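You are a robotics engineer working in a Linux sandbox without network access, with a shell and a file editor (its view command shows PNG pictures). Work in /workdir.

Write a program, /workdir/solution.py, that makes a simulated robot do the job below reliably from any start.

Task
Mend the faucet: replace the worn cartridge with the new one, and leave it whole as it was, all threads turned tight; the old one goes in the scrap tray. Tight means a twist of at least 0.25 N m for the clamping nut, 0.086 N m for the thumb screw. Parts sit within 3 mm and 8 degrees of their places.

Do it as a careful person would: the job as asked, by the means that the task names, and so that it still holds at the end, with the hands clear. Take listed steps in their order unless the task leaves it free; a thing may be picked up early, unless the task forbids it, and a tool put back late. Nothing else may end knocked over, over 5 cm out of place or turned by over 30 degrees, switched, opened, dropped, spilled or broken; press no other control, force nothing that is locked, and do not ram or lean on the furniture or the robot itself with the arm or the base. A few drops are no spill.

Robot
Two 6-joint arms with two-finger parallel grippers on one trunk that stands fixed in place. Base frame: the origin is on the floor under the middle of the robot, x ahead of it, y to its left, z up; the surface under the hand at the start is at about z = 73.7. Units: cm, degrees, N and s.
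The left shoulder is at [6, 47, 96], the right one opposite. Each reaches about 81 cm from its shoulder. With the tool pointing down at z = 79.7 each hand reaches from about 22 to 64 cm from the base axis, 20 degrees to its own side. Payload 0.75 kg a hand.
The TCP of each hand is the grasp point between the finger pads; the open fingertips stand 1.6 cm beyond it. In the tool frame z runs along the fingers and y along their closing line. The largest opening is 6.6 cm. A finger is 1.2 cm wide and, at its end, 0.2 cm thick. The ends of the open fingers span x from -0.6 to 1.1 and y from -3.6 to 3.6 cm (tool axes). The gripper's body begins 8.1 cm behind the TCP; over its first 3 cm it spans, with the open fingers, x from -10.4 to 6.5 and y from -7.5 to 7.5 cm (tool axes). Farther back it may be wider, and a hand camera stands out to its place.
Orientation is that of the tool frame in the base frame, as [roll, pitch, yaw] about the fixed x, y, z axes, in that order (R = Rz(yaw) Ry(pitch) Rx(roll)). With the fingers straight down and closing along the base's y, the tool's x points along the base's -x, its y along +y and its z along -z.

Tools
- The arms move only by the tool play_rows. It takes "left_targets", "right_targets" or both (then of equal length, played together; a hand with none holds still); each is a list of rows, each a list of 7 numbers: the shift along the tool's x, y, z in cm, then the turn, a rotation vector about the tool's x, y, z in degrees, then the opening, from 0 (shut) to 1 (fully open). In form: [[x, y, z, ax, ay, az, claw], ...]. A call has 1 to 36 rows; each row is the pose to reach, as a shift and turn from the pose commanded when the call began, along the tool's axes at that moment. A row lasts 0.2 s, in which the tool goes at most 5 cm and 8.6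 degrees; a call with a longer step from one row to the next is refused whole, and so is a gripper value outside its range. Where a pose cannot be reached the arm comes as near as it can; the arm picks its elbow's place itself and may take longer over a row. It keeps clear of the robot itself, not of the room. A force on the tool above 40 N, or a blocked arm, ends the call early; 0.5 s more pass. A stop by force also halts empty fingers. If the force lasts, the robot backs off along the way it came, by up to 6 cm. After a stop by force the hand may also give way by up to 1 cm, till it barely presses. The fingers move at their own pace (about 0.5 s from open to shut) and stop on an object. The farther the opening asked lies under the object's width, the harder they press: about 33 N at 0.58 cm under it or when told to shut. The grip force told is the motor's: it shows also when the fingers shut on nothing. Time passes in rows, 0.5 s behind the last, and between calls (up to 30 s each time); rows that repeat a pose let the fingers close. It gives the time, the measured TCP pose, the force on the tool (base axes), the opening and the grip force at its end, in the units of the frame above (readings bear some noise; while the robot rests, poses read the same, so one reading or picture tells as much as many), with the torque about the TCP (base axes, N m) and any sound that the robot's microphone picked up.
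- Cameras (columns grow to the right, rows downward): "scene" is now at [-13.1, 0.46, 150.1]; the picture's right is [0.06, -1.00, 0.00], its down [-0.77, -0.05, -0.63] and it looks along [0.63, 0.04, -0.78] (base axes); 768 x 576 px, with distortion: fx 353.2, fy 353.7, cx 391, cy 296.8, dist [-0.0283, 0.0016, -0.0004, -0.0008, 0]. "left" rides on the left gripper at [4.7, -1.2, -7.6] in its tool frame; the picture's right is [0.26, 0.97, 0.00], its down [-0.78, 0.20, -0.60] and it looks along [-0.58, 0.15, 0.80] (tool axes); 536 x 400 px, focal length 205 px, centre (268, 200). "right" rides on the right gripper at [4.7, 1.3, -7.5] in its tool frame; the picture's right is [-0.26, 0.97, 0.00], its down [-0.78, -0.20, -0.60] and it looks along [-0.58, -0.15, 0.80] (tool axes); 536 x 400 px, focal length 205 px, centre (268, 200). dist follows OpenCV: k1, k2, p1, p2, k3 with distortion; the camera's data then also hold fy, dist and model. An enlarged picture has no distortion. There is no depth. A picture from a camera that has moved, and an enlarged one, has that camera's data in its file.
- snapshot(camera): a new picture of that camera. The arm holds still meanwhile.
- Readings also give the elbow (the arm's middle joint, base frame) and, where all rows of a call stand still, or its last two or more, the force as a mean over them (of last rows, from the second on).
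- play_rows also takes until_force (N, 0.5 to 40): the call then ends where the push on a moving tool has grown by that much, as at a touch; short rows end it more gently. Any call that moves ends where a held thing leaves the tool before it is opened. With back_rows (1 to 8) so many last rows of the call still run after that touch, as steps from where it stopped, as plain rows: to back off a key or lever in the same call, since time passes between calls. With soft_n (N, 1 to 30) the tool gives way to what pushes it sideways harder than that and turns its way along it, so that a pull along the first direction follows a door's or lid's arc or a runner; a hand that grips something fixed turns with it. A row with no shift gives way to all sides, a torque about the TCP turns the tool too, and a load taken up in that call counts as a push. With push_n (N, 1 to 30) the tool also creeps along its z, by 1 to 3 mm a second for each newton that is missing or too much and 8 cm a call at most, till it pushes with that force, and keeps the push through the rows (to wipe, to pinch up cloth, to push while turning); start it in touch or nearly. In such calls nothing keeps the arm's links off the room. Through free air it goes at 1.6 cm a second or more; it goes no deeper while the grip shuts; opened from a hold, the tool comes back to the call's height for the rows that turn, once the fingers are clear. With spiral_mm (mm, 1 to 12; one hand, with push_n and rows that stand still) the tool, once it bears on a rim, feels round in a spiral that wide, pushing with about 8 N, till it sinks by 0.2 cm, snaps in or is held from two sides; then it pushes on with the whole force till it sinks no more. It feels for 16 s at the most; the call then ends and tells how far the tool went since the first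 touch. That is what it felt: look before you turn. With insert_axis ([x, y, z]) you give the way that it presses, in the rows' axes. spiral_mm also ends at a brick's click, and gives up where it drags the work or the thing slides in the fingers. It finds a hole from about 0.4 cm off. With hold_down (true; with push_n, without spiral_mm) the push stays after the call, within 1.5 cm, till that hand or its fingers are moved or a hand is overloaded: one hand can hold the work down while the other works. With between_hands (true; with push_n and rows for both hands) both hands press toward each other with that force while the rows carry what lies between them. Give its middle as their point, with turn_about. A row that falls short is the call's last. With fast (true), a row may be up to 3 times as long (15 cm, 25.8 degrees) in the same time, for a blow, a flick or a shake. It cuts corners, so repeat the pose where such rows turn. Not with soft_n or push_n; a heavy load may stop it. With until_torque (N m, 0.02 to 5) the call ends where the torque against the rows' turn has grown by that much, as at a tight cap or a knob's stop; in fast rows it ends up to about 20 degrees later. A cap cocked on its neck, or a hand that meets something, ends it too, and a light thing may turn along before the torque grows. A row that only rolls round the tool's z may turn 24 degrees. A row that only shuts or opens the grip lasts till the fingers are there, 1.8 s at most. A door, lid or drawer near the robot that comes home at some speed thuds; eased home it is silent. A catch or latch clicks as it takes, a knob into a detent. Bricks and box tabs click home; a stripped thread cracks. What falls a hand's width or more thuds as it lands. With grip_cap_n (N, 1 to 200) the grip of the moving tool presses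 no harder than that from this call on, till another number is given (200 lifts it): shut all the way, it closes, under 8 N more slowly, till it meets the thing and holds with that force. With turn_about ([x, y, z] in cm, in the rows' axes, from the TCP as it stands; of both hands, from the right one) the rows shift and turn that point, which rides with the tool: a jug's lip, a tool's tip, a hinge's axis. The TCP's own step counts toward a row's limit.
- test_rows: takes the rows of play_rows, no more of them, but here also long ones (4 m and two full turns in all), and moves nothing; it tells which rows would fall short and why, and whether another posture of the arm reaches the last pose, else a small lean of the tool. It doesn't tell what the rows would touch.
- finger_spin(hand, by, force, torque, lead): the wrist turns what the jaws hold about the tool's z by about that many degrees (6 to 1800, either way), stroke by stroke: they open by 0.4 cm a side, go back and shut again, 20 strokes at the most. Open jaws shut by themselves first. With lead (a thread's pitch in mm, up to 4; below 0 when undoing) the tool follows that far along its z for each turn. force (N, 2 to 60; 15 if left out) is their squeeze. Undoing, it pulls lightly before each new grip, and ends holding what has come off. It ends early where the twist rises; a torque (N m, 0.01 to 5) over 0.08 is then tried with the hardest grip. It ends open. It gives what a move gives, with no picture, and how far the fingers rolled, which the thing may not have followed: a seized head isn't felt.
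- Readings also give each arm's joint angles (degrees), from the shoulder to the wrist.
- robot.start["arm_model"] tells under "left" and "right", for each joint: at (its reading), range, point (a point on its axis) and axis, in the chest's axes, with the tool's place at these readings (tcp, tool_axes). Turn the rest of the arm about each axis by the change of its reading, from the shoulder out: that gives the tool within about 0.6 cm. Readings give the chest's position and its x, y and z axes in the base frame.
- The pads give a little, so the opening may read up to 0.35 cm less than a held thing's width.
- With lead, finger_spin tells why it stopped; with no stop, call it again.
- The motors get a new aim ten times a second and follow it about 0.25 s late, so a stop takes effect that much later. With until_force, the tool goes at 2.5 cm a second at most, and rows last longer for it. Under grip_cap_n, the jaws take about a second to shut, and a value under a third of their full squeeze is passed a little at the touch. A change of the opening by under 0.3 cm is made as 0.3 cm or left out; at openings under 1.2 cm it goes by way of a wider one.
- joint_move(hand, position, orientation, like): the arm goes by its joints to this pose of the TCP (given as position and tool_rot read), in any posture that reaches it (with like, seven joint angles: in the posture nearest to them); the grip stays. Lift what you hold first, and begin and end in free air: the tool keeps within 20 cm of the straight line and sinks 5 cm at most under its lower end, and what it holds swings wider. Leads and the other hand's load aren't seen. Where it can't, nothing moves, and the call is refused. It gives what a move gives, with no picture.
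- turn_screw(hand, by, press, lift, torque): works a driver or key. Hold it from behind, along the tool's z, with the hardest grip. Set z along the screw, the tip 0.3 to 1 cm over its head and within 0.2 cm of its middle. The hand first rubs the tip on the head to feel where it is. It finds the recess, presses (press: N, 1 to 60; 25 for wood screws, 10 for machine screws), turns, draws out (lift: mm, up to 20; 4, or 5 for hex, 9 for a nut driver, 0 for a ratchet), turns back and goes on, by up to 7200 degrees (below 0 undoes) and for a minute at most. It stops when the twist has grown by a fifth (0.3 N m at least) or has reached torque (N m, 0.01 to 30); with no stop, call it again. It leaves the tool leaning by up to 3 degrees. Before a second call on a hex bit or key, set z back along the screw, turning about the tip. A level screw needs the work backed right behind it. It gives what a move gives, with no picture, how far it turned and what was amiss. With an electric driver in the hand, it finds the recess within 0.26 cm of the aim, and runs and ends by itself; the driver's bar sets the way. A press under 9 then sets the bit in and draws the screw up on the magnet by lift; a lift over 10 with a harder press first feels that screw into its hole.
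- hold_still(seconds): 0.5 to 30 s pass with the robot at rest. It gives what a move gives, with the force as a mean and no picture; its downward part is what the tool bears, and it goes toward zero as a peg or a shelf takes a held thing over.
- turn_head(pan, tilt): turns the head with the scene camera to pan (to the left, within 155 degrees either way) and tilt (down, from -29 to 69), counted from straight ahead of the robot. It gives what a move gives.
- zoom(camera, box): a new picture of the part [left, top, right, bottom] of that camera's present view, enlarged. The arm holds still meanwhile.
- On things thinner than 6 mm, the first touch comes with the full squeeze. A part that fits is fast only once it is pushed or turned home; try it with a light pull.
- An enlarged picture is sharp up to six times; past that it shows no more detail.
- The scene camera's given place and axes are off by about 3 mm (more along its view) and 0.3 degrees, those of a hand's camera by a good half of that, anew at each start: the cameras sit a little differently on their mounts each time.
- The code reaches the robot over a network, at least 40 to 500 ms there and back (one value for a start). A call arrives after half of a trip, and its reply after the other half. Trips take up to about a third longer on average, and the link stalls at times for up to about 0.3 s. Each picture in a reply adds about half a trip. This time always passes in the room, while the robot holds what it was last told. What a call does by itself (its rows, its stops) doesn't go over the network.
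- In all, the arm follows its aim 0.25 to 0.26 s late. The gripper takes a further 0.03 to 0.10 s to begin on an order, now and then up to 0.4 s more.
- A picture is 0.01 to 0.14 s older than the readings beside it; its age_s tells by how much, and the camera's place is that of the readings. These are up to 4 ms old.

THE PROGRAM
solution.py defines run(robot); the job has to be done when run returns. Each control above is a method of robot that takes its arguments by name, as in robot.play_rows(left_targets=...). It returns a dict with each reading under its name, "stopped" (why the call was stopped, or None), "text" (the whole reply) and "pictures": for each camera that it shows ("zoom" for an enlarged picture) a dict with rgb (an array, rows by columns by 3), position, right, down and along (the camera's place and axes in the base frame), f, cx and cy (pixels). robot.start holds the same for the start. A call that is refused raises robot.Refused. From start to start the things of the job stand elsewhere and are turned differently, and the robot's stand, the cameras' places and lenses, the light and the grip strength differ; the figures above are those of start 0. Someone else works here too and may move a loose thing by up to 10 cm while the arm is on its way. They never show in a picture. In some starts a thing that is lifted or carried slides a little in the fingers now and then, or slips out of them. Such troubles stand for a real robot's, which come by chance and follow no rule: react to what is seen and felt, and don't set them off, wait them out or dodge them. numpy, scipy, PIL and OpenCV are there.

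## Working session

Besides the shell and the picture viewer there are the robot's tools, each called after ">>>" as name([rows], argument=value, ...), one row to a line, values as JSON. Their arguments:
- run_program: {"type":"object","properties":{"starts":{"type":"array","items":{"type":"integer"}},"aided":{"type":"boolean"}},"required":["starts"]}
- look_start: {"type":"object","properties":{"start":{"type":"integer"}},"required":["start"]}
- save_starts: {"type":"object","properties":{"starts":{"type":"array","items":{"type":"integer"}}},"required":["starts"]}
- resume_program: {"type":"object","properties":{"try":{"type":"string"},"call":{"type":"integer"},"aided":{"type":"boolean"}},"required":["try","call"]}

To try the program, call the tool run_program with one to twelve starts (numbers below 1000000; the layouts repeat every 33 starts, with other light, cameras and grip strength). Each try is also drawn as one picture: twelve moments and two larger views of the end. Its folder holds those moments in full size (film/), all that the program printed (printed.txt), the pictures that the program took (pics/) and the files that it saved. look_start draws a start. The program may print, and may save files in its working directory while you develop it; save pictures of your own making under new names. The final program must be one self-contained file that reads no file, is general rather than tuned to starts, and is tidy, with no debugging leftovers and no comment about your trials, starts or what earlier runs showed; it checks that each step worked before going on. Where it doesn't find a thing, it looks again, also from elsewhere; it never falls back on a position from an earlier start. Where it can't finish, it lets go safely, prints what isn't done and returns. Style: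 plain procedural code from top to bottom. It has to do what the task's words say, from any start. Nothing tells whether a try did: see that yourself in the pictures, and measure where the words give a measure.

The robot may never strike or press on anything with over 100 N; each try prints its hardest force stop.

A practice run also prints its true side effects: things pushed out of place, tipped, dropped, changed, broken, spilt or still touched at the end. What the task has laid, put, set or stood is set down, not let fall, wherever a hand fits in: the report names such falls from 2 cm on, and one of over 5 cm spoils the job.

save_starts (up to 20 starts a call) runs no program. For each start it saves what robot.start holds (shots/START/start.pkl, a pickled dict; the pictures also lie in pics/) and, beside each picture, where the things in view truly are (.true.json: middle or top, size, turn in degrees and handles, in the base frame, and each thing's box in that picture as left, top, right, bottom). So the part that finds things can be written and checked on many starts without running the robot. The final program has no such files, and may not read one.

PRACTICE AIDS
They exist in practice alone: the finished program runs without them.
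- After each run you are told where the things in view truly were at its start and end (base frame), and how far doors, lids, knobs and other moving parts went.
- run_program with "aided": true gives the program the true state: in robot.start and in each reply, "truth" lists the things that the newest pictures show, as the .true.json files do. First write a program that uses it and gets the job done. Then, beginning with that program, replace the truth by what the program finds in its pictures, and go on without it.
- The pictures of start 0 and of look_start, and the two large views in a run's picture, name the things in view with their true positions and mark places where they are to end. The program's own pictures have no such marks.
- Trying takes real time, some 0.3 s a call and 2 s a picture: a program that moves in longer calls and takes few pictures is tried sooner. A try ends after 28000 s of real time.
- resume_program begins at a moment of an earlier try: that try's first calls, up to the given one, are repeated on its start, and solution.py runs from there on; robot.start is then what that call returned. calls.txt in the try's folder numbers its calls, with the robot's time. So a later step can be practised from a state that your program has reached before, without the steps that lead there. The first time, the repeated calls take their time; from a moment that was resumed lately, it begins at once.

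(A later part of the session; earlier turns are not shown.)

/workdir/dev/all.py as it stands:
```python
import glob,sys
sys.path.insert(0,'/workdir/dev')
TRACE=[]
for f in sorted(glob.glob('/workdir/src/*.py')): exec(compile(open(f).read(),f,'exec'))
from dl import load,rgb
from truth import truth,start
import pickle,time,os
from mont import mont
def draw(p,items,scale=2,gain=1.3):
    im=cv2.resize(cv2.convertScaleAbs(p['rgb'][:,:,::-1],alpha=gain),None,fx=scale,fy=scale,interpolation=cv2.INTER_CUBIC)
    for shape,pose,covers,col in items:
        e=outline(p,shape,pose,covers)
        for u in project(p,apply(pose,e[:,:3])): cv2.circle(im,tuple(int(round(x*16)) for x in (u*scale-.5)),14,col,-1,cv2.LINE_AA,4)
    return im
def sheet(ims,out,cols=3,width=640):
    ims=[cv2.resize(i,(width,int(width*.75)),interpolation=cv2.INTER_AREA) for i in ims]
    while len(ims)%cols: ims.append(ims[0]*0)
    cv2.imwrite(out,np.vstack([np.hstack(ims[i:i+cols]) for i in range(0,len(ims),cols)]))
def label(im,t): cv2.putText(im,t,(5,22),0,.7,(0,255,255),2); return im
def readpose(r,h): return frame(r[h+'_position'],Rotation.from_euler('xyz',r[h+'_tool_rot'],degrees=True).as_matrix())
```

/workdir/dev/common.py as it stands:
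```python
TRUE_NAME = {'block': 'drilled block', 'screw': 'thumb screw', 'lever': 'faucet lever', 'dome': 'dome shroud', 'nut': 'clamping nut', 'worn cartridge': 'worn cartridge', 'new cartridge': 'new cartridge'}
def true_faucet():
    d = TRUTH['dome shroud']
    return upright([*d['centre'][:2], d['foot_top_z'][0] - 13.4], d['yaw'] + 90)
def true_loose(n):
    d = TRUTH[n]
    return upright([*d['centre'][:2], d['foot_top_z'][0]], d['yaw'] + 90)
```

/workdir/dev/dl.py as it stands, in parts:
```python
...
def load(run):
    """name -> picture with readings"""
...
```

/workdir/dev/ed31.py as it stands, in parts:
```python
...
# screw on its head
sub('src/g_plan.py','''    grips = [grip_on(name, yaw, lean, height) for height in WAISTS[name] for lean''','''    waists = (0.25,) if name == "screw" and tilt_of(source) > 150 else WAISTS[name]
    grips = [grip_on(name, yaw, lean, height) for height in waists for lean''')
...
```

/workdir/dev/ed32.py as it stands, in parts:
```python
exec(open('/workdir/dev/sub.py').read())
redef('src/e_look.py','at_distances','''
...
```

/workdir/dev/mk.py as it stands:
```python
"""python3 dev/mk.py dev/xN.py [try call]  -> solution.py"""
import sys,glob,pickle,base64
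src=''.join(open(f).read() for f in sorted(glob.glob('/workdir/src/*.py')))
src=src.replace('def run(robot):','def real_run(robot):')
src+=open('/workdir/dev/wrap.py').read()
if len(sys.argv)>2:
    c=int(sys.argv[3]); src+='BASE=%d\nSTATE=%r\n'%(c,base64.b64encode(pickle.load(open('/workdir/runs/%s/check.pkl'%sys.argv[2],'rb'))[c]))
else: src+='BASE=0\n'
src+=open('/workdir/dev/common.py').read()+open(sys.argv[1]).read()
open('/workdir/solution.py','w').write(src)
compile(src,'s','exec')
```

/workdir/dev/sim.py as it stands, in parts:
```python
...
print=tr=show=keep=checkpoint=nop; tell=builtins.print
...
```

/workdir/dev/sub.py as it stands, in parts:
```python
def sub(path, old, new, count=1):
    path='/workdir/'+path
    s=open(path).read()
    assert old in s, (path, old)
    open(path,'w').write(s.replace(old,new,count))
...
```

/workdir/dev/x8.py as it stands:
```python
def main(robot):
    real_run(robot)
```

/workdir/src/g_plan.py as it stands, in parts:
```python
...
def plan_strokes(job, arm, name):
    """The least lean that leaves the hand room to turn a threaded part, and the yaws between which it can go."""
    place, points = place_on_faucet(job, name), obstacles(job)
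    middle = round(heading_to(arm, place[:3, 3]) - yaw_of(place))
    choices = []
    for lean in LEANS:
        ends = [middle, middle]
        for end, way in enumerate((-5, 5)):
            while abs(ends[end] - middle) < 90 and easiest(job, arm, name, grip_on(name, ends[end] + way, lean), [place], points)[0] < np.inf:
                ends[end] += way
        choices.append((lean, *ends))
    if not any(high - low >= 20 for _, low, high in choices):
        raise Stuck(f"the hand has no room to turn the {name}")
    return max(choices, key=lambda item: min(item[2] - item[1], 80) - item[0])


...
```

>>> run_program(starts=[330,331,332,333,334,335,336,337,338,339,340])

```text
start 330: the program ran to its end; ended at 937 s after 516 calls; force stops 0; side effects: none; picture: runs/061_start330/film.png
truly, at the start (base frame, cm): new cartridge middle [24.6, 6.8, 76.9], turned -55.0 degrees; faucet lever middle [35.5, 14.4, 92.4], turned -96.0 degrees; dome shroud middle [38.8, 14.0, 88.8], turned -96.0 degrees; thumb screw middle [38.8, 14.0, 93.3], turned -96.0 degrees; scrap top [33.6, -10.4, 74.0], turned 138.0 degrees; scrap tray middle [33.6, -10.4, 75.0], turned 138.0 degrees; drilled block middle [26.0, 35.5, 74.7], turned -96.0 degrees; leaflet middle [58.4, -4.1, 86.9], turned -107.0 degrees
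truly, at the end (base frame, cm): faucet lever middle [35.5, 14.3, 92.4], turned -96.0 degrees; dome shroud middle [38.8, 14.0, 88.8], turned -95.0 degrees; thumb screw middle [38.8, 14.0, 93.3], turned 134.0 degrees; worn cartridge middle [33.3, -10.1, 77.3], turned -166.0 degrees; scrap top [33.6, -10.4, 74.0], turned 138.0 degrees; drilled block middle [26.0, 35.5, 74.7], turned -96.0 degrees; dehumidifier switch middle [39.9, -47.4, 72.8], turned to -0.0 degrees (shut 0.0, open 50.0); humidity dial middle [38.0, -70.4, 72.6], turned to 0.0 degrees (shut 0.0, open 180.0)
truly, parts that move: dehumidifier switch turns from 0 (shut) to 50 (open) degrees: -0 at the start, -0 to -0 on the way, -0 at the end; humidity dial turns from 0 (shut) to 180 (open) degrees: 0 at the start, 0 to 0 on the way, 0 at the end
The faucet is mended, and the worn cartridge is in the scrap tray.

start 331: the program ran to its end; ended at 902 s after 551 calls; force stops 0; side effects: none; picture: runs/061_start331/film.png
truly, at the start (base frame, cm): new cartridge middle [35.8, -12.0, 76.6], turned 45.0 degrees; faucet lever middle [40.3, 10.8, 92.0], turned -90.0 degrees; dome shroud middle [43.6, 10.8, 88.5], turned -90.0 degrees; thumb screw middle [43.6, 10.8, 93.0], turned -90.0 degrees; scrap top [41.4, -21.2, 73.7], turned 0.0 degrees; scrap tray middle [41.4, -21.2, 74.7], turned 0.0 degrees
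truly, at the end (base frame, cm): faucet lever middle [40.2, 10.8, 92.0], turned -90.0 degrees; dome shroud middle [43.6, 10.8, 88.5], turned -86.0 degrees; thumb screw middle [43.6, 10.8, 93.0], turned 139.0 degrees; worn cartridge middle [42.1, -21.2, 77.0], turned -180.0 degrees; scrap top [41.4, -21.2, 73.7], turned 0.0 degrees; drilled block middle [28.7, 30.9, 74.4], turned -90.0 degrees; dehumidifier switch middle [50.7, -50.3, 72.5], turned to -0.0 degrees (shut 0.0, open 50.0)
truly, parts that move: dehumidifier switch turns from 0 (shut) to 50 (open) degrees: -0 at the start, -0 to -0 on the way, -0 at the end
The faucet is mended, and the worn cartridge is in the scrap tray.

start 332: the program ran to its end; ended at 1010 s after 521 calls; force stops 0; side effects: none; picture: runs/061_start332/film.png
truly, at the start (base frame, cm): new cartridge middle [33.4, -5.7, 77.4], turned -103.0 degrees; faucet lever middle [37.1, 8.1, 92.8], turned -92.0 degrees; dome shroud middle [40.4, 8.0, 89.2], turned -92.0 degrees; thumb screw middle [40.4, 8.0, 93.8], turned -92.0 degrees; scrap top [45.3, -10.3, 74.5], turned 33.0 degrees; drilled block middle [26.1, 28.5, 75.2], turned -92.0 degrees; scrap tray middle [45.3, -10.3, 75.5], turned 33.0 degrees
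truly, at the end (base frame, cm): faucet lever middle [37.0, 8.3, 92.8], turned -95.0 degrees; dome shroud middle [40.4, 8.0, 89.2], turned -50.0 degrees; thumb screw middle [40.4, 8.0, 93.8], turned 155.0 degrees; worn cartridge middle [45.5, -10.5, 77.8], turned -148.0 degrees; scrap top [45.3, -10.3, 74.5], turned 33.0 degrees; dehumidifier switch middle [45.6, -53.3, 73.3], turned to -0.0 degrees (shut 0.0, open 50.0); drilled block middle [26.1, 28.5, 75.2], turned -92.0 degrees
truly, parts that move: dehumidifier switch turns from 0 (shut) to 50 (open) degrees: -0 at the start, -0 to -0 on the way, -0 at the end
Trying again: the dome is no longer where it was
The faucet is mended, and the worn cartridge is in the scrap tray.

start 333: the program ran to its end; ended at 295 s after 160 calls; force stops 0; side effects: none; picture: runs/061_start333/film.png
truly, at the start (base frame, cm): new cartridge middle [42.6, 13.7, 76.8], turned -21.0 degrees; faucet lever middle [58.1, 4.1, 92.2], turned -137.0 degrees; dome shroud middle [60.4, 1.6, 88.6], turned -137.0 degrees; thumb screw middle [60.4, 1.6, 93.2], turned -137.0 degrees; scrap top [35.5, -18.6, 73.9], turned -47.0 degrees; scrap tray middle [35.5, -18.6, 74.9], turned -47.0 degrees
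truly, at the end (base frame, cm): new cartridge middle [42.6, 13.7, 76.8], turned -21.0 degrees; faucet lever middle [58.2, 4.1, 92.0], turned -137.0 degrees; dome shroud middle [60.4, 1.6, 88.6], turned -137.0 degrees; thumb screw middle [29.9, -6.4, 74.3], turned 144.0 degrees; scrap top [35.5, -18.6, 73.9], turned -47.0 degrees; dehumidifier switch middle [20.6, -45.2, 72.7], turned to -0.0 degrees (shut 0.0, open 50.0)
truly, parts that move: dehumidifier switch turns from 0 (shut) to 50 (open) degrees: -0 at the start, -0 to -0 on the way, -0 at the end
Trying again: something holds the hand up
Giving up: the lever is out of reach
Not done: remove the lever, remove the dome, remove the nut, scrap the worn cartridge, install the new cartridge, tighten the nut, install the dome, install the lever, tighten the screw, check_scrap the worn cartridge

start 334: the program ran to its end; ended at 1265 s after 714 calls; force stops 0; side effects: none; picture: runs/061_start334/film.png
truly, at the start (base frame, cm): new cartridge middle [43.4, -14.9, 78.2], turned -100.0 degrees; faucet lever middle [43.8, 0.0, 93.6], turned -126.0 degrees; dome shroud middle [46.5, -2.0, 90.0], turned -126.0 degrees; thumb screw middle [46.5, -2.0, 94.6], turned -126.0 degrees; scrap top [28.3, -23.1, 75.3], turned -146.0 degrees; scrap tray middle [28.3, -23.1, 76.3], turned -146.0 degrees; leaflet middle [57.1, -21.5, 88.1], turned -125.0 degrees; drilled block middle [46.2, 23.0, 76.0], turned -126.0 degrees
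truly, at the end (base frame, cm): new cartridge middle [46.4, -2.0, 90.8], turned -126.0 degrees; faucet lever middle [43.6, -0.3, 93.6], turned -121.0 degrees; dome shroud middle [46.5, -2.0, 90.0], turned -124.0 degrees; thumb screw middle [46.5, -2.0, 94.6], turned 78.0 degrees; worn cartridge middle [29.0, -22.8, 78.6], turned -120.0 degrees; scrap top [28.3, -23.1, 75.3], turned -146.0 degrees; scrap tray middle [28.3, -23.1, 76.3], turned -146.0 degrees
The faucet is mended, and the worn cartridge is in the scrap tray.

start 335: the program ran to its end; ended at 905 s after 539 calls; force stops 0; side effects: none; picture: runs/061_start335/film.png
truly, at the start (base frame, cm): new cartridge middle [42.1, -5.9, 77.2], turned 66.0 degrees; faucet lever middle [41.8, 14.7, 92.7], turned -80.0 degrees; dome shroud middle [45.0, 15.3, 89.1], turned -80.0 degrees; thumb screw middle [45.0, 15.3, 93.7], turned -80.0 degrees; scrap top [48.8, -16.5, 74.3], turned 10.0 degrees; drilled block middle [26.7, 32.3, 75.0], turned -80.0 degrees; scrap tray middle [48.8, -16.5, 75.3], turned 10.0 degrees
truly, at the end (base frame, cm): faucet lever middle [41.7, 14.7, 92.7], turned -80.0 degrees; dome shroud middle [45.0, 15.3, 89.1], turned -73.0 degrees; thumb screw middle [45.0, 15.3, 93.7], turned 115.0 degrees; worn cartridge middle [49.4, -15.7, 77.6], turned -76.0 degrees; scrap top [48.8, -16.5, 74.3], turned 10.0 degrees; drilled block middle [26.7, 32.3, 75.0], turned -80.0 degrees
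truly, parts that move: dehumidifier switch turns from 0 (shut) to 50 (open) degrees: -0 at the start, -0 to -0 on the way, -0 at the end
Trying again: the nut is no longer where it was
The faucet is mended, and the worn cartridge is in the scrap tray.

start 336: the program ran to its end; ended at 1235 s after 594 calls; force stops 1, the hardest at 40 N; side effects: none; picture: runs/061_start336/film.png
truly, at the start (base frame, cm): new cartridge middle [38.8, -5.7, 77.4], turned 153.0 degrees; faucet lever middle [41.8, 6.2, 92.8], turned -104.0 degrees; dome shroud middle [45.0, 5.4, 89.2], turned -104.0 degrees; thumb screw middle [45.0, 5.4, 93.8], turned -104.0 degrees; scrap top [32.6, -18.7, 74.5], turned -52.0 degrees; scrap tray middle [32.6, -18.7, 75.5], turned -52.0 degrees; drilled block middle [35.4, 28.5, 75.2], turned -104.0 degrees
truly, at the end (base frame, cm): faucet lever middle [41.7, 6.1, 92.8], turned -103.0 degrees; dome shroud middle [45.0, 5.4, 89.2], turned -103.0 degrees; thumb screw middle [45.0, 5.4, 93.8], turned 164.0 degrees; worn cartridge middle [33.1, -18.8, 77.8], turned -165.0 degrees; scrap top [32.6, -18.7, 74.5], turned -52.0 degrees; dehumidifier switch middle [37.1, -55.6, 73.3], turned to -0.0 degrees (shut 0.0, open 50.0); drilled block middle [35.4, 28.5, 75.2], turned -104.0 degrees
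truly, parts that move: dehumidifier switch turns from 0 (shut) to 50 (open) degrees: -0 at the start, -0 to -0 on the way, -0 at the end
The faucet is mended, and the worn cartridge is in the scrap tray.

start 337: the program ran to its end; ended at 822 s after 509 calls; force stops 0; side effects: none; picture: runs/061_start337/film.png
truly, at the start (base frame, cm): new cartridge middle [34.1, 4.7, 76.5], turned 155.0 degrees; faucet lever middle [34.9, 18.9, 91.9], turned -87.0 degrees; dome shroud middle [38.2, 19.1, 88.4], turned -87.0 degrees; thumb screw middle [38.2, 19.1, 92.9], turned -87.0 degrees; scrap top [37.8, -13.0, 73.6], turned 3.0 degrees; scrap tray middle [37.8, -13.0, 74.6], turned 3.0 degrees; drilled block middle [22.3, 38.3, 74.3], turned -87.0 degrees; leaflet middle [64.5, -2.3, 86.5], turned -85.0 degrees
truly, at the end (base frame, cm): faucet lever middle [34.9, 18.9, 91.9], turned -87.0 degrees; dome shroud middle [38.2, 19.1, 88.4], turned -82.0 degrees; thumb screw middle [38.2, 19.1, 92.9], turned 146.0 degrees; worn cartridge middle [38.8, -13.9, 76.9], turned -149.0 degrees; scrap top [37.8, -13.0, 73.6], turned 3.0 degrees; drilled block middle [22.3, 38.3, 74.3], turned -87.0 degrees
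truly, parts that move: dehumidifier switch turns from 0 (shut) to 50 (open) degrees: -0 at the start, -0 to -0 on the way, -0 at the end
The faucet is mended, and the worn cartridge is in the scrap tray.

start 338: the program ran to its end; ended at 861 s after 515 calls; force stops 0; side effects: none; picture: runs/061_start338/film.png
truly, at the start (base frame, cm): new cartridge middle [46.7, -4.0, 77.8], turned -115.0 degrees; faucet lever middle [38.3, 14.8, 93.2], turned -95.0 degrees; dome shroud middle [41.7, 14.5, 89.6], turned -95.0 degrees; thumb screw middle [41.7, 14.5, 94.2], turned -95.0 degrees; scrap top [36.7, -17.2, 74.9], turned -5.0 degrees; scrap tray middle [36.7, -17.2, 75.9], turned -5.0 degrees; drilled block middle [28.6, 35.8, 75.6], turned -95.0 degrees; leaflet middle [63.2, -9.5, 87.7], turned -97.0 degrees
truly, at the end (base frame, cm): faucet lever middle [38.3, 14.7, 93.2], turned -96.0 degrees; dome shroud middle [41.7, 14.5, 89.6], turned -91.0 degrees; thumb screw middle [41.7, 14.5, 94.2], turned 169.0 degrees; worn cartridge middle [36.9, -17.6, 78.2], turned -149.0 degrees; scrap top [36.7, -17.2, 74.9], turned -5.0 degrees; drilled block middle [28.6, 35.8, 75.6], turned -95.0 degrees
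truly, parts that move: dehumidifier switch turns from 0 (shut) to 50 (open) degrees: -0 at the start, -0 to -0 on the way, -0 at the end
The faucet is mended, and the worn cartridge is in the scrap tray.

start 339: the program ran to its end; ended at 1035 s after 507 calls; force stops 0; side effects: none; picture: runs/061_start339/film.png
truly, at the start (base frame, cm): new cartridge middle [41.6, 0.9, 77.9], turned -126.0 degrees; faucet lever middle [38.1, 15.0, 93.4], turned -87.0 degrees; dome shroud middle [41.4, 15.1, 89.8], turned -87.0 degrees; thumb screw middle [41.4, 15.1, 94.4], turned -87.0 degrees; scrap top [41.0, -16.9, 75.0], turned 3.0 degrees; scrap tray middle [41.0, -16.9, 76.0], turned 3.0 degrees; drilled block middle [25.5, 34.4, 75.7], turned -87.0 degrees
truly, at the end (base frame, cm): faucet lever middle [38.1, 15.0, 93.4], turned -89.0 degrees; dome shroud middle [41.4, 15.1, 89.8], turned -81.0 degrees; thumb screw middle [41.4, 15.1, 94.4], turned 143.0 degrees; worn cartridge middle [41.3, -17.1, 78.3], turned -90.0 degrees; scrap top [41.0, -16.9, 75.0], turned 3.0 degrees; drilled block middle [25.5, 34.4, 75.7], turned -87.0 degrees
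truly, parts that move: dehumidifier switch turns from 0 (shut) to 50 (open) degrees: -0 at the start, -0 to -0 on the way, -0 at the end
The faucet is mended, and the worn cartridge is in the scrap tray.

start 340: the program ran to its end; ended at 1264 s after 603 calls; force stops 0; side effects: none; picture: runs/061_start340/film.png
truly, at the start (base frame, cm): new cartridge middle [32.3, -13.7, 78.2], turned -71.0 degrees; faucet lever middle [39.3, 5.2, 93.7], turned -102.0 degrees; dome shroud middle [42.5, 4.5, 90.1], turned -102.0 degrees; thumb screw middle [42.5, 4.5, 94.7], turned -102.0 degrees; scrap top [34.0, -26.4, 75.3], turned -12.0 degrees; scrap tray middle [34.0, -26.4, 76.3], turned -12.0 degrees; leaflet middle [59.5, -15.4, 88.2], turned -101.0 degrees
truly, at the end (base frame, cm): faucet lever middle [39.3, 5.2, 93.7], turned -102.0 degrees; dome shroud middle [42.5, 4.5, 90.1], turned -99.0 degrees; thumb screw middle [42.5, 4.5, 94.7], turned 23.0 degrees; worn cartridge middle [34.6, -26.5, 78.7], turned -74.0 degrees; scrap top [34.0, -26.4, 75.3], turned -12.0 degrees; dehumidifier switch middle [37.3, -56.8, 74.2], turned to -0.0 degrees (shut 0.0, open 50.0); scrap tray middle [34.0, -26.4, 76.3], turned -12.0 degrees; drilled block middle [31.9, 27.1, 76.0], turned -102.0 degrees
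truly, parts that move: dehumidifier switch turns from 0 (shut) to 50 (open) degrees: -0 at the start, -0 to -0 on the way, -0 at the end
The faucet is mended, and the worn cartridge is in the scrap tray.
```

```bash
cd /workdir && cat dev/sim.py; python3 - <<'EOF'
import json,glob,numpy as np,os,collections
D=collections.defaultdict(list)
for s in sorted(map(int,os.listdir('/workdir/shots'))):
    f=glob.glob(f'/workdir/shots/{s}/pics/*scene*.true.json')
    d=json.load(open(f[0]))
    d=d if isinstance(d,list) else d.get('things',d)
    for t in d:
        if t['name']=='dome shroud':
            c=np.array(t['centre'][:2]); D[s%33].append((s,*c.tolist(),int(min(np.linalg.norm(c-[6,47]),np.linalg.norm(c-[6,-47])))))
for k in sorted(D):
    if max(x[-1] for x in D[k])>58: print(k,D[k])
EOF
```

```text
"""offline check of the planning alone: python3 dev/sim.py [starts]"""
exec(open('/workdir/dev/all.py').read())
import builtins
LOG=[];BASE=0;TRUTH={};TRUE_NAME={k:k for k in SHAPE}
def nop(*a,**k): pass
print=tr=show=keep=checkpoint=nop; tell=builtins.print
EV=[]
def play(arm,aims):
    arm.angles=joint_angles(arm,aims[-1]); arm.aim=aims[-1]
    for a in aims:
        q=joint_angles(arm,a)
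        if (q<arm.limits[0]).any() or (q>arm.limits[1]).any() or q[2]<5 or q[4]<8:
            if not EV or not EV[-1].startswith('LIM'): EV.append('LIM%s'%q.round())
    return True
def follow(arm,path,push=None): return play(arm,path)
def swing_to(arm,pose): play(arm,[pose])
def set_grip(arm,o,force=200): arm.opening=arm.width=o
def grasp(arm,name,pose,force=200):
    arm.held,arm.hold=name,inverse(tool_pose(arm))@pose; arm.span=arm.width=width_in(name,inverse(arm.hold))
    e='%s:%s%d'%(name[:3],arm.side[0].upper(),round(180-tilt_of(tool_pose(arm))))+('w%.1f/%d'%(arm.span,180-tilt_of(arm.hold)) if tilt_of(pose)>30 else '')
    if not EV or EV[-1]!=e: EV.append(e)
def sight(job,arm): arm.sightings.append(0); return True
def check_hold(job,arm): return True
def look_at_loose(*a): return True
def aim_at_hole(job,arm,t): return t
def seat_error(*a): return 0,0
def lower(arm,target,floor,twist=0): move(arm,target@inverse(arm.hold))
def work_down(*a): return 0
def screw_in(*a): return True
def locate_tray(job): pass
def hand_view(arm): pass
def tray_is_there(*a): return True
LAST={}
def locate(job,name): job.loose[name]=LAST[name]
_ps=plan_strokes
def plan_strokes(*a):
    r=_ps(*a); EV.append('(%d)'%(r[2]-r[1])); return r
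_sd=set_down
def set_down(job,arm,t):
    EV.append('@%.0f,%.0f'%tuple(t[:2,3])); LAST[arm.held]=upright([*t[:2,3],t[2,3] if tilt_of(t)<1 else job.faucet[2,3]],yaw_of(t)) if tilt_of(t)<45 else t; EV.append('t%d'%round(tilt_of(t))) if tilt_of(t)>1 else 0; return _sd(job,arm,t)
def setup(s):
    T=truth(s); job=new_job(SimpleNamespace(start=start(s),Refused=OSError))
    d=T.get('dome shroud')
    if not d or 'new cartridge' not in T or 'scrap' not in T: return None
    job.faucet=F=upright([*d['centre'][:2], d['foot_top_z'][0] - 13.4], d['yaw'] + 90)
    c=T['new cartridge']; job.loose['new cartridge']=upright([*c['centre'][:2],F[2,3]],c['yaw']+90)
    job.tray=upright([*T['scrap']['top'][:2],F[2,3]],T['scrap']['yaw'])
    l=T.get('leaflet'); job.leaflet=upright([*l['centre'][:2],F[2,3]],l['yaw']+90)@frame([-8.6,0,0]) if l else F@frame([13,-16,0])
    job.worker, job.helper = sorted(job.arms.values(), key=lambda arm: length((arm.shoulder - job.faucet[:3, 3])[:2]))
    G=apply(inverse(F),GRID); Lf=apply(inverse(job.leaflet),GRID); Tr=apply(inverse(job.tray),GRID)
    job.bare=(GRID[...,0]>24.5)&(G[...,0]>-21)&(G[...,1]<45)&(G[...,1]>-45)&~((abs(G[...,0]-3)<14)&(abs(G[...,1])<11.5))&~((abs(G[...,0]+15)<3)&(abs(G[...,1]-20)<4))&~((Lf[...,0]>-1)&(abs(Lf[...,1])<22))&~((abs(Tr[...,0])<7)&(abs(Tr[...,1])<6))
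    for arm in job.arms.values(): swing_to(arm,rest_pose(arm))
    return job
if __name__=='__main__':
  for s in [int(a) for a in sys.argv[1:]] or sorted(int(x) for x in os.listdir('/workdir/shots')):
    job=setup(s)
    if not job: continue
    EV.clear(); t0=time.time()
    try:
        for step,name in STEPS:
            if step.__name__!='survey': persist(job,step,name)
    except Stuck as e: EV.append('STUCK %s'%e)
    tell(s,'%.0f'%length((job.worker.shoulder-job.faucet[:3,3])[:2]),' '.join(EV),'%.0fs'%(time.time()-t0))
4 [(4, 46.5, -2.0, 60), (37, 34.2, 31.5, 32), (70, 46.5, -2.0, 60), (103, 46.5, -2.0, 60), (136, 46.5, -2.0, 60), (169, 46.5, -2.0, 60), (202, 46.5, -2.0, 60)]
15 [(15, 42.0, 14.4, 48), (48, 55.3, 6.3, 63)]
25 [(25, 39.6, 16.8, 45), (58, 54.2, -2.2, 65)]
```

>>> save_starts(starts=[333,366,399,432,465,498,531,564,597,630,334,367,400,433,466,499,532,565,598,631])

```text
shots/333: start.pkl, pics/000_scene.true.json, pics/000_right.true.json, pics/000_left.true.json
shots/366: start.pkl, pics/000_scene.true.json, pics/000_right.true.json, pics/000_left.true.json
shots/399: start.pkl, pics/000_scene.true.json, pics/000_right.true.json, pics/000_left.true.json
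shots/432: start.pkl, pics/000_scene.true.json, pics/000_right.true.json, pics/000_left.true.json
shots/465: start.pkl, pics/000_scene.true.json, pics/000_right.true.json, pics/000_left.true.json
shots/498: start.pkl, pics/000_scene.true.json, pics/000_right.true.json, pics/000_left.true.json
shots/531: start.pkl, pics/000_scene.true.json, pics/000_right.true.json, pics/000_left.true.json
shots/564: start.pkl, pics/000_scene.true.json, pics/000_right.true.json, pics/000_left.true.json
shots/597: start.pkl, pics/000_scene.true.json, pics/000_right.true.json, pics/000_left.true.json
shots/630: start.pkl, pics/000_scene.true.json, pics/000_right.true.json, pics/000_left.true.json
shots/334: start.pkl, pics/000_scene.true.json, pics/000_right.true.json, pics/000_left.true.json
shots/367: start.pkl, pics/000_scene.true.json, pics/000_right.true.json, pics/000_left.true.json
shots/400: start.pkl, pics/000_scene.true.json, pics/000_right.true.json, pics/000_left.true.json
shots/433: start.pkl, pics/000_scene.true.json, pics/000_right.true.json, pics/000_left.true.json
shots/466: start.pkl, pics/000_scene.true.json, pics/000_right.true.json, pics/000_left.true.json
shots/499: start.pkl, pics/000_scene.true.json, pics/000_right.true.json, pics/000_left.true.json
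shots/532: start.pkl, pics/000_scene.true.json, pics/000_right.true.json, pics/000_left.true.json
shots/565: start.pkl, pics/000_scene.true.json, pics/000_right.true.json, pics/000_left.true.json
shots/598: start.pkl, pics/000_scene.true.json, pics/000_right.true.json, pics/000_left.true.json
shots/631: start.pkl, pics/000_scene.true.json, pics/000_right.true.json, pics/000_left.true.json
```

```bash
cd /workdir && cat > dev/lay2.py <<'EOF'
import json,glob,numpy as np,os,collections
D=collections.defaultdict(list)
for s in sorted(map(int,os.listdir('/workdir/shots'))):
    d=json.load(open(glob.glob(f'/workdir/shots/{s}/pics/*scene*.true.json')[0]))
    d=d if isinstance(d,list) else d.get('things',d)
    for t in d:
        if t['name']=='dome shroud':
            c=np.array(t['centre'][:2]); D[(int(min(np.linalg.norm(c-[6,47]),np.linalg.norm(c-[6,-47]))),*c.tolist(),int(t['yaw']))].append(s)
print(len(D),sum(map(len,D.values())),[k[0] for k in sorted(D)])
for k in sorted(D):
    if k[0]>56 or len(D[k])>2: print(k,D[k])
EOF
python3 dev/lay2.py; python3 dev/sim.py 333 58
```

```text
47 99 [32, 35, 38, 39, 39, 42, 43, 44, 45, 45, 45, 45, 46, 46, 46, 47, 48, 48, 48, 48, 48, 49, 49, 50, 50, 50, 50, 50, 50, 50, 50, 51, 52, 52, 52, 53, 54, 54, 54, 56, 56, 57, 57, 60, 63, 65, 70]
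(32, 34.2, 31.5, -81) [37, 367, 433, 466]
(43, 43.4, 25.5, -90) [20, 53, 5003]
(45, 39.1, 16.3, -47) [3, 432, 597]
(52, 42.6, 9.7, -101) [60, 93, 126, 159]
(54, 45.1, 8.7, -92) [36, 69, 102, 366, 399, 465, 498, 531, 564, 630]
(56, 42.5, 4.5, -102) [10, 43, 1000]
(57, 43.0, 3.6, -99) [64]
(57, 45.0, 5.4, -104) [39]
(60, 46.5, -2.0, -126) [4, 70, 103, 136, 169, 202, 334, 400, 499, 532, 565, 598, 631]
(63, 55.3, 6.3, -121) [48]
(65, 54.2, -2.2, -136) [58]
(70, 60.4, 1.6, -137) [333]
[0] MISHAP something holds the hand up
[0] MISHAP something holds the hand up
[0] MISHAP something holds the hand up
[0] MISHAP something holds the hand up
[0] MISHAP something holds the hand up
[0] MISHAP something holds the hand up
[0] MISHAP something holds the hand up
[0] MISHAP something holds the hand up
[0] MISHAP something holds the hand up
[0] MISHAP something holds the hand up
[0] MISHAP something holds the hand up
[0] MISHAP something holds the hand up
[0] MISHAP something holds the hand up
[0] MISHAP something holds the hand up
[0] MISHAP something holds the hand up
[0] MISHAP something holds the hand up
[0] MISHAP something holds the hand up
[0] MISHAP something holds the hand up
333 71 (0) LIM[-40. -20.   0.   0. 110.   0.] (0) LIM[-40. -20.   0.  -0. 110.   0.] (0) LIM[-40. -20.   0.  -0. 110.   0.] (0) LIM[-40. -20.   0.  -0. 110.   0.] (0) LIM[-40. -20.   0.  -0. 110.   0.] (0) LIM[-40. -20.   0.  -0. 110.   0.] (0) LIM[-40. -20.   0.  -0. 110.   0.] (0) LIM[-40. -20.   0.  -0. 110.   0.] (0) LIM[-40. -20.   0.  -0. 110.   0.] (0) LIM[-40. -20.   0.  -0. 110.   0.] (0) LIM[-40. -20.   0.  -0. 110.   0.] (0) LIM[-40. -20.   0.  -0. 110.   0.] (0) LIM[-40. -20.   0.  -0. 110.   0.] (0) LIM[-40. -20.   0.  -0. 110.   0.] (0) LIM[-40. -20.   0.  -0. 110.   0.] (0) LIM[-40. -20.   0.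  -0. 110.   0.] (0) LIM[-40. -20.   0.  -0. 110.   0.] (0) LIM[-40. -20.   0.  -0. 110.   0.] STUCK too many tries failed 1s
58 66 (90) scr:R44 scr:R38 @40,-14 t75 lev:R66 @33,-7 t27 dom:R32 @45,-22 (80) nut:R38 nut:R32 @40,-30 wor:R32 @30,-23 new:R32 nut:R32 dom:R32 lev:R0 @32,-6 lev:R0 @45,-22 lev:R44 scr:R35w1.7/54 20s
```

View /workdir/runs/061_start333/film.png

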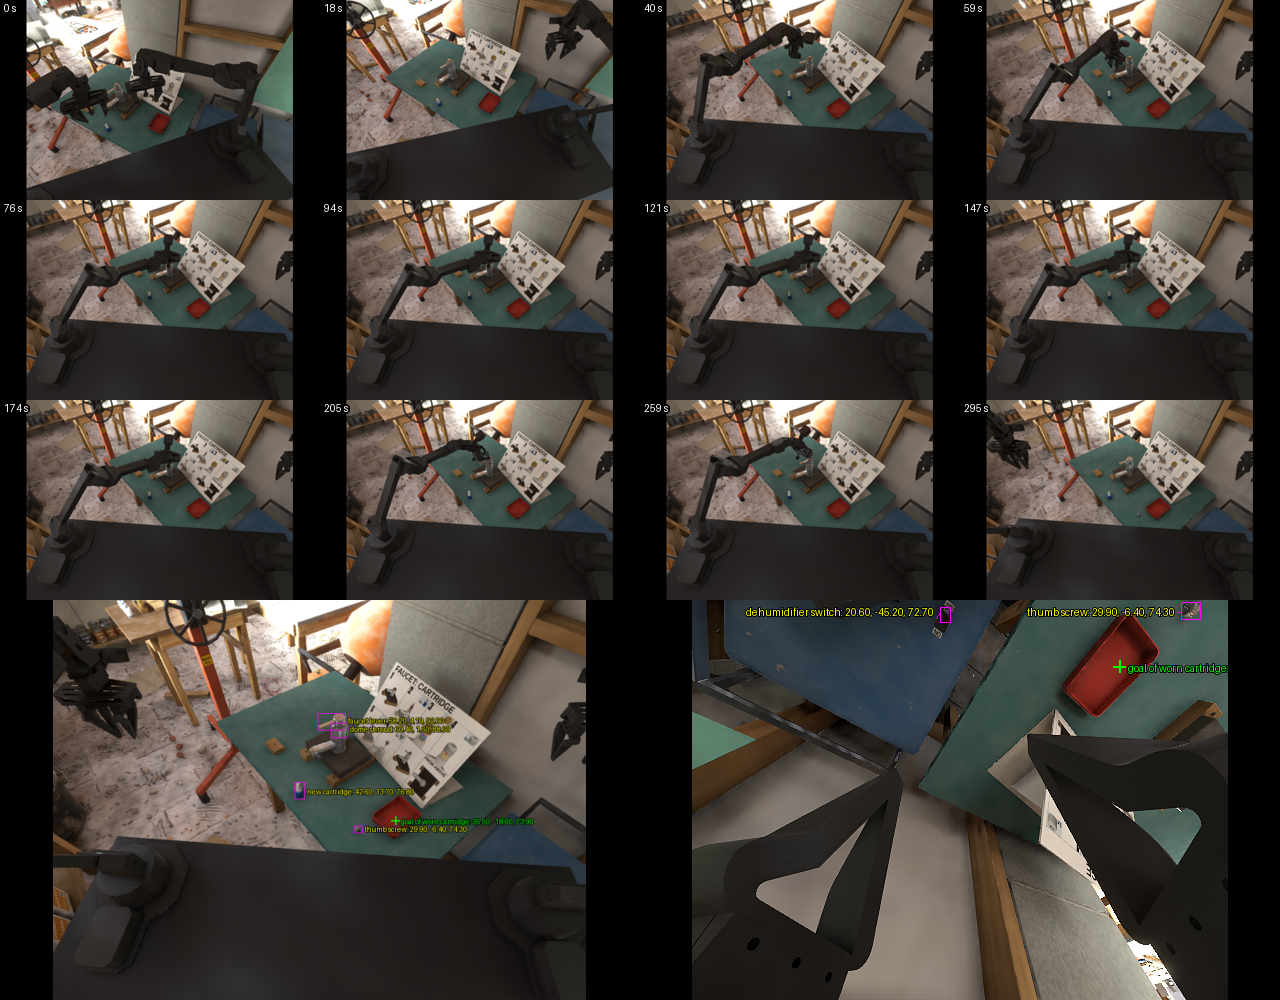

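>>> save_starts(starts=[2001,2002,2003,2004,2005,2006,2007,2008,2009,2010,2011,2012,2013,2014,2015,2018,2019,2020,2021,2022])

```text
shots/2001: start.pkl, pics/000_scene.true.json, pics/000_right.true.json, pics/000_left.true.json
shots/2002: start.pkl, pics/000_scene.true.json, pics/000_right.true.json, pics/000_left.true.json
shots/2003: start.pkl, pics/000_scene.true.json, pics/000_right.true.json, pics/000_left.true.json
shots/2004: start.pkl, pics/000_scene.true.json, pics/000_right.true.json, pics/000_left.true.json
shots/2005: start.pkl, pics/000_scene.true.json, pics/000_right.true.json, pics/000_left.true.json
shots/2006: start.pkl, pics/000_scene.true.json, pics/000_right.true.json, pics/000_left.true.json
shots/2007: start.pkl, pics/000_scene.true.json, pics/000_right.true.json, pics/000_left.true.json
shots/2008: start.pkl, pics/000_scene.true.json, pics/000_right.true.json, pics/000_left.true.json
shots/2009: start.pkl, pics/000_scene.true.json, pics/000_right.true.json, pics/000_left.true.json
shots/2010: start.pkl, pics/000_scene.true.json, pics/000_right.true.json, pics/000_left.true.json
shots/2011: start.pkl, pics/000_scene.true.json, pics/000_right.true.json, pics/000_left.true.json
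shots/2012: start.pkl, pics/000_scene.true.json, pics/000_right.true.json, pics/000_left.true.json
shots/2013: start.pkl, pics/000_scene.true.json, pics/000_right.true.json, pics/000_left.true.json
shots/2014: start.pkl, pics/000_scene.true.json, pics/000_right.true.json, pics/000_left.true.json
shots/2015: start.pkl, pics/000_scene.true.json, pics/000_right.true.json, pics/000_left.true.json
shots/2018: start.pkl, pics/000_scene.true.json, pics/000_right.true.json, pics/000_left.true.json
shots/2019: start.pkl, pics/000_scene.true.json, pics/000_right.true.json, pics/000_left.true.json
shots/2020: start.pkl, pics/000_scene.true.json, pics/000_right.true.json, pics/000_left.true.json
shots/2021: start.pkl, pics/000_scene.true.json, pics/000_right.true.json, pics/000_left.true.json
shots/2022: start.pkl, pics/000_scene.true.json, pics/000_right.true.json, pics/000_left.true.json
```

>>> save_starts(starts=[2023,2024,2025,2026,2027,2028,2029,2030,2031,2032,2033,2034,2035,2036,2037,2038,2039,2040,2041,2042])

```text
shots/2023: start.pkl, pics/000_scene.true.json, pics/000_right.true.json, pics/000_left.true.json
shots/2024: start.pkl, pics/000_scene.true.json, pics/000_right.true.json, pics/000_left.true.json
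shots/2025: start.pkl, pics/000_scene.true.json, pics/000_right.true.json, pics/000_left.true.json
shots/2026: start.pkl, pics/000_scene.true.json, pics/000_right.true.json, pics/000_left.true.json
shots/2027: start.pkl, pics/000_scene.true.json, pics/000_right.true.json, pics/000_left.true.json
shots/2028: start.pkl, pics/000_scene.true.json, pics/000_right.true.json, pics/000_left.true.json
shots/2029: start.pkl, pics/000_scene.true.json, pics/000_right.true.json, pics/000_left.true.json
shots/2030: start.pkl, pics/000_scene.true.json, pics/000_right.true.json, pics/000_left.true.json
shots/2031: start.pkl, pics/000_scene.true.json, pics/000_right.true.json, pics/000_left.true.json
shots/2032: start.pkl, pics/000_scene.true.json, pics/000_right.true.json, pics/000_left.true.json
shots/2033: start.pkl, pics/000_scene.true.json, pics/000_right.true.json, pics/000_left.true.json
shots/2034: start.pkl, pics/000_scene.true.json, pics/000_right.true.json, pics/000_left.true.json
shots/2035: start.pkl, pics/000_scene.true.json, pics/000_right.true.json, pics/000_left.true.json
shots/2036: start.pkl, pics/000_scene.true.json, pics/000_right.true.json, pics/000_left.true.json
shots/2037: start.pkl, pics/000_scene.true.json, pics/000_right.true.json, pics/000_left.true.json
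shots/2038: start.pkl, pics/000_scene.true.json, pics/000_right.true.json, pics/000_left.true.json
shots/2039: start.pkl, pics/000_scene.true.json, pics/000_right.true.json, pics/000_left.true.json
shots/2040: start.pkl, pics/000_scene.true.json, pics/000_right.true.json, pics/000_left.true.json
shots/2041: start.pkl, pics/000_scene.true.json, pics/000_right.true.json, pics/000_left.true.json
shots/2042: start.pkl, pics/000_scene.true.json, pics/000_right.true.json, pics/000_left.true.json
```

>>> save_starts(starts=[2043,2044,2045,2046,2047,2048,2051,2052,2053,2054,2055,2056,2057,2058,2059,2060,2061,2062,2063,2064])

```text
shots/2043: start.pkl, pics/000_scene.true.json, pics/000_right.true.json, pics/000_left.true.json
shots/2044: start.pkl, pics/000_scene.true.json, pics/000_right.true.json, pics/000_left.true.json
shots/2045: start.pkl, pics/000_scene.true.json, pics/000_right.true.json, pics/000_left.true.json
shots/2046: start.pkl, pics/000_scene.true.json, pics/000_right.true.json, pics/000_left.true.json
shots/2047: start.pkl, pics/000_scene.true.json, pics/000_right.true.json, pics/000_left.true.json
shots/2048: start.pkl, pics/000_scene.true.json, pics/000_right.true.json, pics/000_left.true.json
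shots/2051: start.pkl, pics/000_scene.true.json, pics/000_right.true.json, pics/000_left.true.json
shots/2052: start.pkl, pics/000_scene.true.json, pics/000_right.true.json, pics/000_left.true.json
shots/2053: start.pkl, pics/000_scene.true.json, pics/000_right.true.json, pics/000_left.true.json
shots/2054: start.pkl, pics/000_scene.true.json, pics/000_right.true.json, pics/000_left.true.json
shots/2055: start.pkl, pics/000_scene.true.json, pics/000_right.true.json, pics/000_left.true.json
shots/2056: start.pkl, pics/000_scene.true.json, pics/000_right.true.json, pics/000_left.true.json
shots/2057: start.pkl, pics/000_scene.true.json, pics/000_right.true.json, pics/000_left.true.json
shots/2058: start.pkl, pics/000_scene.true.json, pics/000_right.true.json, pics/000_left.true.json
shots/2059: start.pkl, pics/000_scene.true.json, pics/000_right.true.json, pics/000_left.true.json
shots/2060: start.pkl, pics/000_scene.true.json, pics/000_right.true.json, pics/000_left.true.json
shots/2061: start.pkl, pics/000_scene.true.json, pics/000_right.true.json, pics/000_left.true.json
shots/2062: start.pkl, pics/000_scene.true.json, pics/000_right.true.json, pics/000_left.true.json
shots/2063: start.pkl, pics/000_scene.true.json, pics/000_right.true.json, pics/000_left.true.json
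shots/2064: start.pkl, pics/000_scene.true.json, pics/000_right.true.json, pics/000_left.true.json
```

>>> save_starts(starts=[2065,2066,2067,2068,2069,2070,2071,2072,2073,2074,2075,2076,2077,2078,2079,2080,2081,2084,2085,2086])

```text
shots/2065: start.pkl, pics/000_scene.true.json, pics/000_right.true.json, pics/000_left.true.json
shots/2066: start.pkl, pics/000_scene.true.json, pics/000_right.true.json, pics/000_left.true.json
shots/2067: start.pkl, pics/000_scene.true.json, pics/000_right.true.json, pics/000_left.true.json
shots/2068: start.pkl, pics/000_scene.true.json, pics/000_right.true.json, pics/000_left.true.json
shots/2069: start.pkl, pics/000_scene.true.json, pics/000_right.true.json, pics/000_left.true.json
shots/2070: start.pkl, pics/000_scene.true.json, pics/000_right.true.json, pics/000_left.true.json
shots/2071: start.pkl, pics/000_scene.true.json, pics/000_right.true.json, pics/000_left.true.json
shots/2072: start.pkl, pics/000_scene.true.json, pics/000_right.true.json, pics/000_left.true.json
shots/2073: start.pkl, pics/000_scene.true.json, pics/000_right.true.json, pics/000_left.true.json
shots/2074: start.pkl, pics/000_scene.true.json, pics/000_right.true.json, pics/000_left.true.json
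shots/2075: start.pkl, pics/000_scene.true.json, pics/000_right.true.json, pics/000_left.true.json
shots/2076: start.pkl, pics/000_scene.true.json, pics/000_right.true.json, pics/000_left.true.json
shots/2077: start.pkl, pics/000_scene.true.json, pics/000_right.true.json, pics/000_left.true.json
shots/2078: start.pkl, pics/000_scene.true.json, pics/000_right.true.json, pics/000_left.true.json
shots/2079: start.pkl, pics/000_scene.true.json, pics/000_right.true.json, pics/000_left.true.json
shots/2080: start.pkl, pics/000_scene.true.json, pics/000_right.true.json, pics/000_left.true.json
shots/2081: start.pkl, pics/000_scene.true.json, pics/000_right.true.json, pics/000_left.true.json
shots/2084: start.pkl, pics/000_scene.true.json, pics/000_right.true.json, pics/000_left.true.json
shots/2085: start.pkl, pics/000_scene.true.json, pics/000_right.true.json, pics/000_left.true.json
shots/2086: start.pkl, pics/000_scene.true.json, pics/000_right.true.json, pics/000_left.true.json
```

>>> save_starts(starts=[2087,2088,2089,2090,2091,2092,2093,2094,2095,2096,2097,2098,2099,2100,2101,2102,2103,2104,2105,2106])

```text
shots/2087: start.pkl, pics/000_scene.true.json, pics/000_right.true.json, pics/000_left.true.json
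shots/2088: start.pkl, pics/000_scene.true.json, pics/000_right.true.json, pics/000_left.true.json
shots/2089: start.pkl, pics/000_scene.true.json, pics/000_right.true.json, pics/000_left.true.json
shots/2090: start.pkl, pics/000_scene.true.json, pics/000_right.true.json, pics/000_left.true.json
shots/2091: start.pkl, pics/000_scene.true.json, pics/000_right.true.json, pics/000_left.true.json
shots/2092: start.pkl, pics/000_scene.true.json, pics/000_right.true.json, pics/000_left.true.json
shots/2093: start.pkl, pics/000_scene.true.json, pics/000_right.true.json, pics/000_left.true.json
shots/2094: start.pkl, pics/000_scene.true.json, pics/000_right.true.json, pics/000_left.true.json
shots/2095: start.pkl, pics/000_scene.true.json, pics/000_right.true.json, pics/000_left.true.json
shots/2096: start.pkl, pics/000_scene.true.json, pics/000_right.true.json, pics/000_left.true.json
shots/2097: start.pkl, pics/000_scene.true.json, pics/000_right.true.json, pics/000_left.true.json
shots/2098: start.pkl, pics/000_scene.true.json, pics/000_right.true.json, pics/000_left.true.json
shots/2099: start.pkl, pics/000_scene.true.json, pics/000_right.true.json, pics/000_left.true.json
shots/2100: start.pkl, pics/000_scene.true.json, pics/000_right.true.json, pics/000_left.true.json
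shots/2101: start.pkl, pics/000_scene.true.json, pics/000_right.true.json, pics/000_left.true.json
shots/2102: start.pkl, pics/000_scene.true.json, pics/000_right.true.json, pics/000_left.true.json
shots/2103: start.pkl, pics/000_scene.true.json, pics/000_right.true.json, pics/000_left.true.json
shots/2104: start.pkl, pics/000_scene.true.json, pics/000_right.true.json, pics/000_left.true.json
shots/2105: start.pkl, pics/000_scene.true.json, pics/000_right.true.json, pics/000_left.true.json
shots/2106: start.pkl, pics/000_scene.true.json, pics/000_right.true.json, pics/000_left.true.json
```

>>> save_starts(starts=[2107,2108,2109,2110,2111,2112,2113,2114,2117,2118,2119,2120,2121,2122,2123,2124,2125,2126,2127,2128])

```text
shots/2107: start.pkl, pics/000_scene.true.json, pics/000_right.true.json, pics/000_left.true.json
shots/2108: start.pkl, pics/000_scene.true.json, pics/000_right.true.json, pics/000_left.true.json
shots/2109: start.pkl, pics/000_scene.true.json, pics/000_right.true.json, pics/000_left.true.json
shots/2110: start.pkl, pics/000_scene.true.json, pics/000_right.true.json, pics/000_left.true.json
shots/2111: start.pkl, pics/000_scene.true.json, pics/000_right.true.json, pics/000_left.true.json
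shots/2112: start.pkl, pics/000_scene.true.json, pics/000_right.true.json, pics/000_left.true.json
shots/2113: start.pkl, pics/000_scene.true.json, pics/000_right.true.json, pics/000_left.true.json
shots/2114: start.pkl, pics/000_scene.true.json, pics/000_right.true.json, pics/000_left.true.json
shots/2117: start.pkl, pics/000_scene.true.json, pics/000_right.true.json, pics/000_left.true.json
shots/2118: start.pkl, pics/000_scene.true.json, pics/000_right.true.json, pics/000_left.true.json
shots/2119: start.pkl, pics/000_scene.true.json, pics/000_right.true.json, pics/000_left.true.json
shots/2120: start.pkl, pics/000_scene.true.json, pics/000_right.true.json, pics/000_left.true.json
shots/2121: start.pkl, pics/000_scene.true.json, pics/000_right.true.json, pics/000_left.true.json
shots/2122: start.pkl, pics/000_scene.true.json, pics/000_right.true.json, pics/000_left.true.json
shots/2123: start.pkl, pics/000_scene.true.json, pics/000_right.true.json, pics/000_left.true.json
shots/2124: start.pkl, pics/000_scene.true.json, pics/000_right.true.json, pics/000_left.true.json
shots/2125: start.pkl, pics/000_scene.true.json, pics/000_right.true.json, pics/000_left.true.json
shots/2126: start.pkl, pics/000_scene.true.json, pics/000_right.true.json, pics/000_left.true.json
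shots/2127: start.pkl, pics/000_scene.true.json, pics/000_right.true.json, pics/000_left.true.json
shots/2128: start.pkl, pics/000_scene.true.json, pics/000_right.true.json, pics/000_left.true.json
```

```bash
cd /workdir && sed -i 's/k\[0\]>56 or len(D\[k\])>2/k[0]>57 or k[0]<36/' dev/lay2.py && echo "open('/workdir/tmp/stances.txt','w').write(' '.join(str(D[k][0]) for k in sorted(D)))" >> dev/lay2.py && python3 dev/lay2.py
```

```text
60 219 [32, 35, 38, 39, 39, 39, 41, 42, 42, 43, 44, 44, 45, 45, 45, 45, 46, 46, 46, 47, 47, 48, 48, 48, 48, 48, 49, 49, 49, 50, 50, 50, 50, 50, 50, 50, 50, 51, 51, 52, 52, 52, 52, 53, 53, 54, 54, 54, 54, 54, 56, 56, 57, 57, 59, 59, 60, 63, 65, 70]
(32, 34.2, 31.5, -81) [37, 367, 433, 466]
(35, 37.1, 29.4, -84) [28, 61, 2008, 2041, 2074, 2107]
(59, 46.6, 3.8, -101) [2073]
(59, 49.4, 6.7, -91) [2005]
(60, 46.5, -2.0, -126) [4, 70, 103, 136, 169, 202, 334, 400, 499, 532, 565, 598, 631]
(63, 55.3, 6.3, -121) [48, 2028]
(65, 54.2, -2.2, -136) [58]
(70, 60.4, 1.6, -137) [333]
```

```bash
cd /workdir && python3 - <<'EOF'
exec(open('/workdir/dev/sub.py').read())
sub('src/g_plan.py','''        choices.append((lean, *ends))
    if not any(high - low >= 20 for _, low, high in choices):
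''','''        if ends[1] - ends[0] >= 20:
            choices.append((lean, *ends))
    if not choices:
''')
EOF
S=($(cat tmp/stances.txt)); A=(); B=(); for i in "${!S[@]}"; do if ((i%2)); then A+=(${S[$i]}); else B+=(${S[$i]}); fi; done
export OMP_NUM_THREADS=1 OPENBLAS_NUM_THREADS=1; python3 dev/sim.py ${A[@]} > tmp/simA.txt & python3 dev/sim.py ${B[@]} > tmp/simB.txt; wait; cat tmp/simA.txt tmp/simB.txt | wc -l; cat tmp/simA.txt tmp/simB.txt | awk '$1>300 || /STUCK|LIM|MISHAP/' | sed 's/@[-0-9,]* //g' | cut -c1-260
```

```text
60
2101 40 (180) scr:L0 scr:L38 t75 lev:L0 dom:L0 (180) nut:L0 wor:L25 new:L0 nut:L0 dom:L0 lev:L0 scr:L35w1.7/54 8s
2011 51 (180) scr:L0 scr:L38 t75 lev:L0 dom:L0 (180) nut:L0 wor:L0 wor:R0 new:L0 nut:L0 dom:L0 lev:L0 scr:L35w1.7/54 8s
2085 53 (180) scr:L0 scr:L38 t75 lev:L0 dom:L0 (180) nut:L0 wor:L32 new:L10 nut:L0 dom:L0 lev:L0 scr:L35w1.7/54 8s
2013 55 (170) scr:L10 scr:L38 t75 lev:L0 dom:L0 (180) nut:L0 wor:L32 new:L0 nut:L0 dom:L0 lev:L0 scr:L35w1.7/54 7s
2005 59 (90) scr:L18 scr:L38 t75 lev:L10 dom:L10 (110) nut:L18 nut:L10 wor:L18 wor:R0 new:L18 nut:L10 dom:L10 lev:L10 scr:L35w1.7/54 7s
333 71 (50) scr:L50 scr:L44 t75 lev:L44 dom:L44 (60) nut:L50 nut:L44 wor:L44 new:L44 nut:L44 dom:L44 lev:L44 scr:L35w1.7/54 7s
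2127 42 (180) scr:L0 scr:L38 t75 lev:L0 dom:L0 (180) nut:L0 wor:L25 new:L0 nut:L0 dom:L0 lev:L0 scr:L35w1.7/54 8s
2063 43 (180) scr:L0 scr:L38 t75 lev:L0 dom:L0 (180) nut:L0 wor:L25 new:L0 nut:L0 dom:L0 lev:L0 scr:L35w1.7/54 8s
2051 44 (180) scr:L0 scr:L38 t75 lev:L0 dom:L0 (180) nut:L0 wor:L0 wor:L44 new:L10 nut:L0 dom:L0 lev:L0 scr:L35w1.7/54 8s
2125 47 (180) scr:L0 scr:L38 t75 lev:L0 dom:L0 (180) nut:L0 wor:L32 new:L0 nut:L0 dom:L0 lev:L0 scr:L35w1.7/54 8s
2004 50 (180) scr:L0 scr:L38 t75 lev:L0 dom:L0 (180) nut:L0 wor:L0 wor:R0 new:L0 nut:L0 dom:L0 lev:L0 scr:L35w1.7/55 8s
2079 54 (180) scr:L0 scr:L38 t75 lev:L0 dom:L0 (180) nut:L0 wor:L38 new:L0 nut:L0 dom:L0 lev:L0 scr:L35w1.7/55 7s
2033 55 (160) scr:R10 scr:R38 t75 lev:R0 dom:R0 (180) nut:R0 wor:R0 new:R0 nut:R0 dom:R0 lev:R0 scr:R35w1.7/55 7s
2073 59 (90) scr:L18 scr:L38 t75 lev:L10 dom:L10 (110) nut:L18 nut:L10 wor:L18 wor:R0 new:L32 nut:L10 dom:L10 lev:L10 scr:L35w1.7/54 7s
```

```bash
cd /workdir && python3 dev/mk.py dev/x8.py
```

```text
(no output)
```

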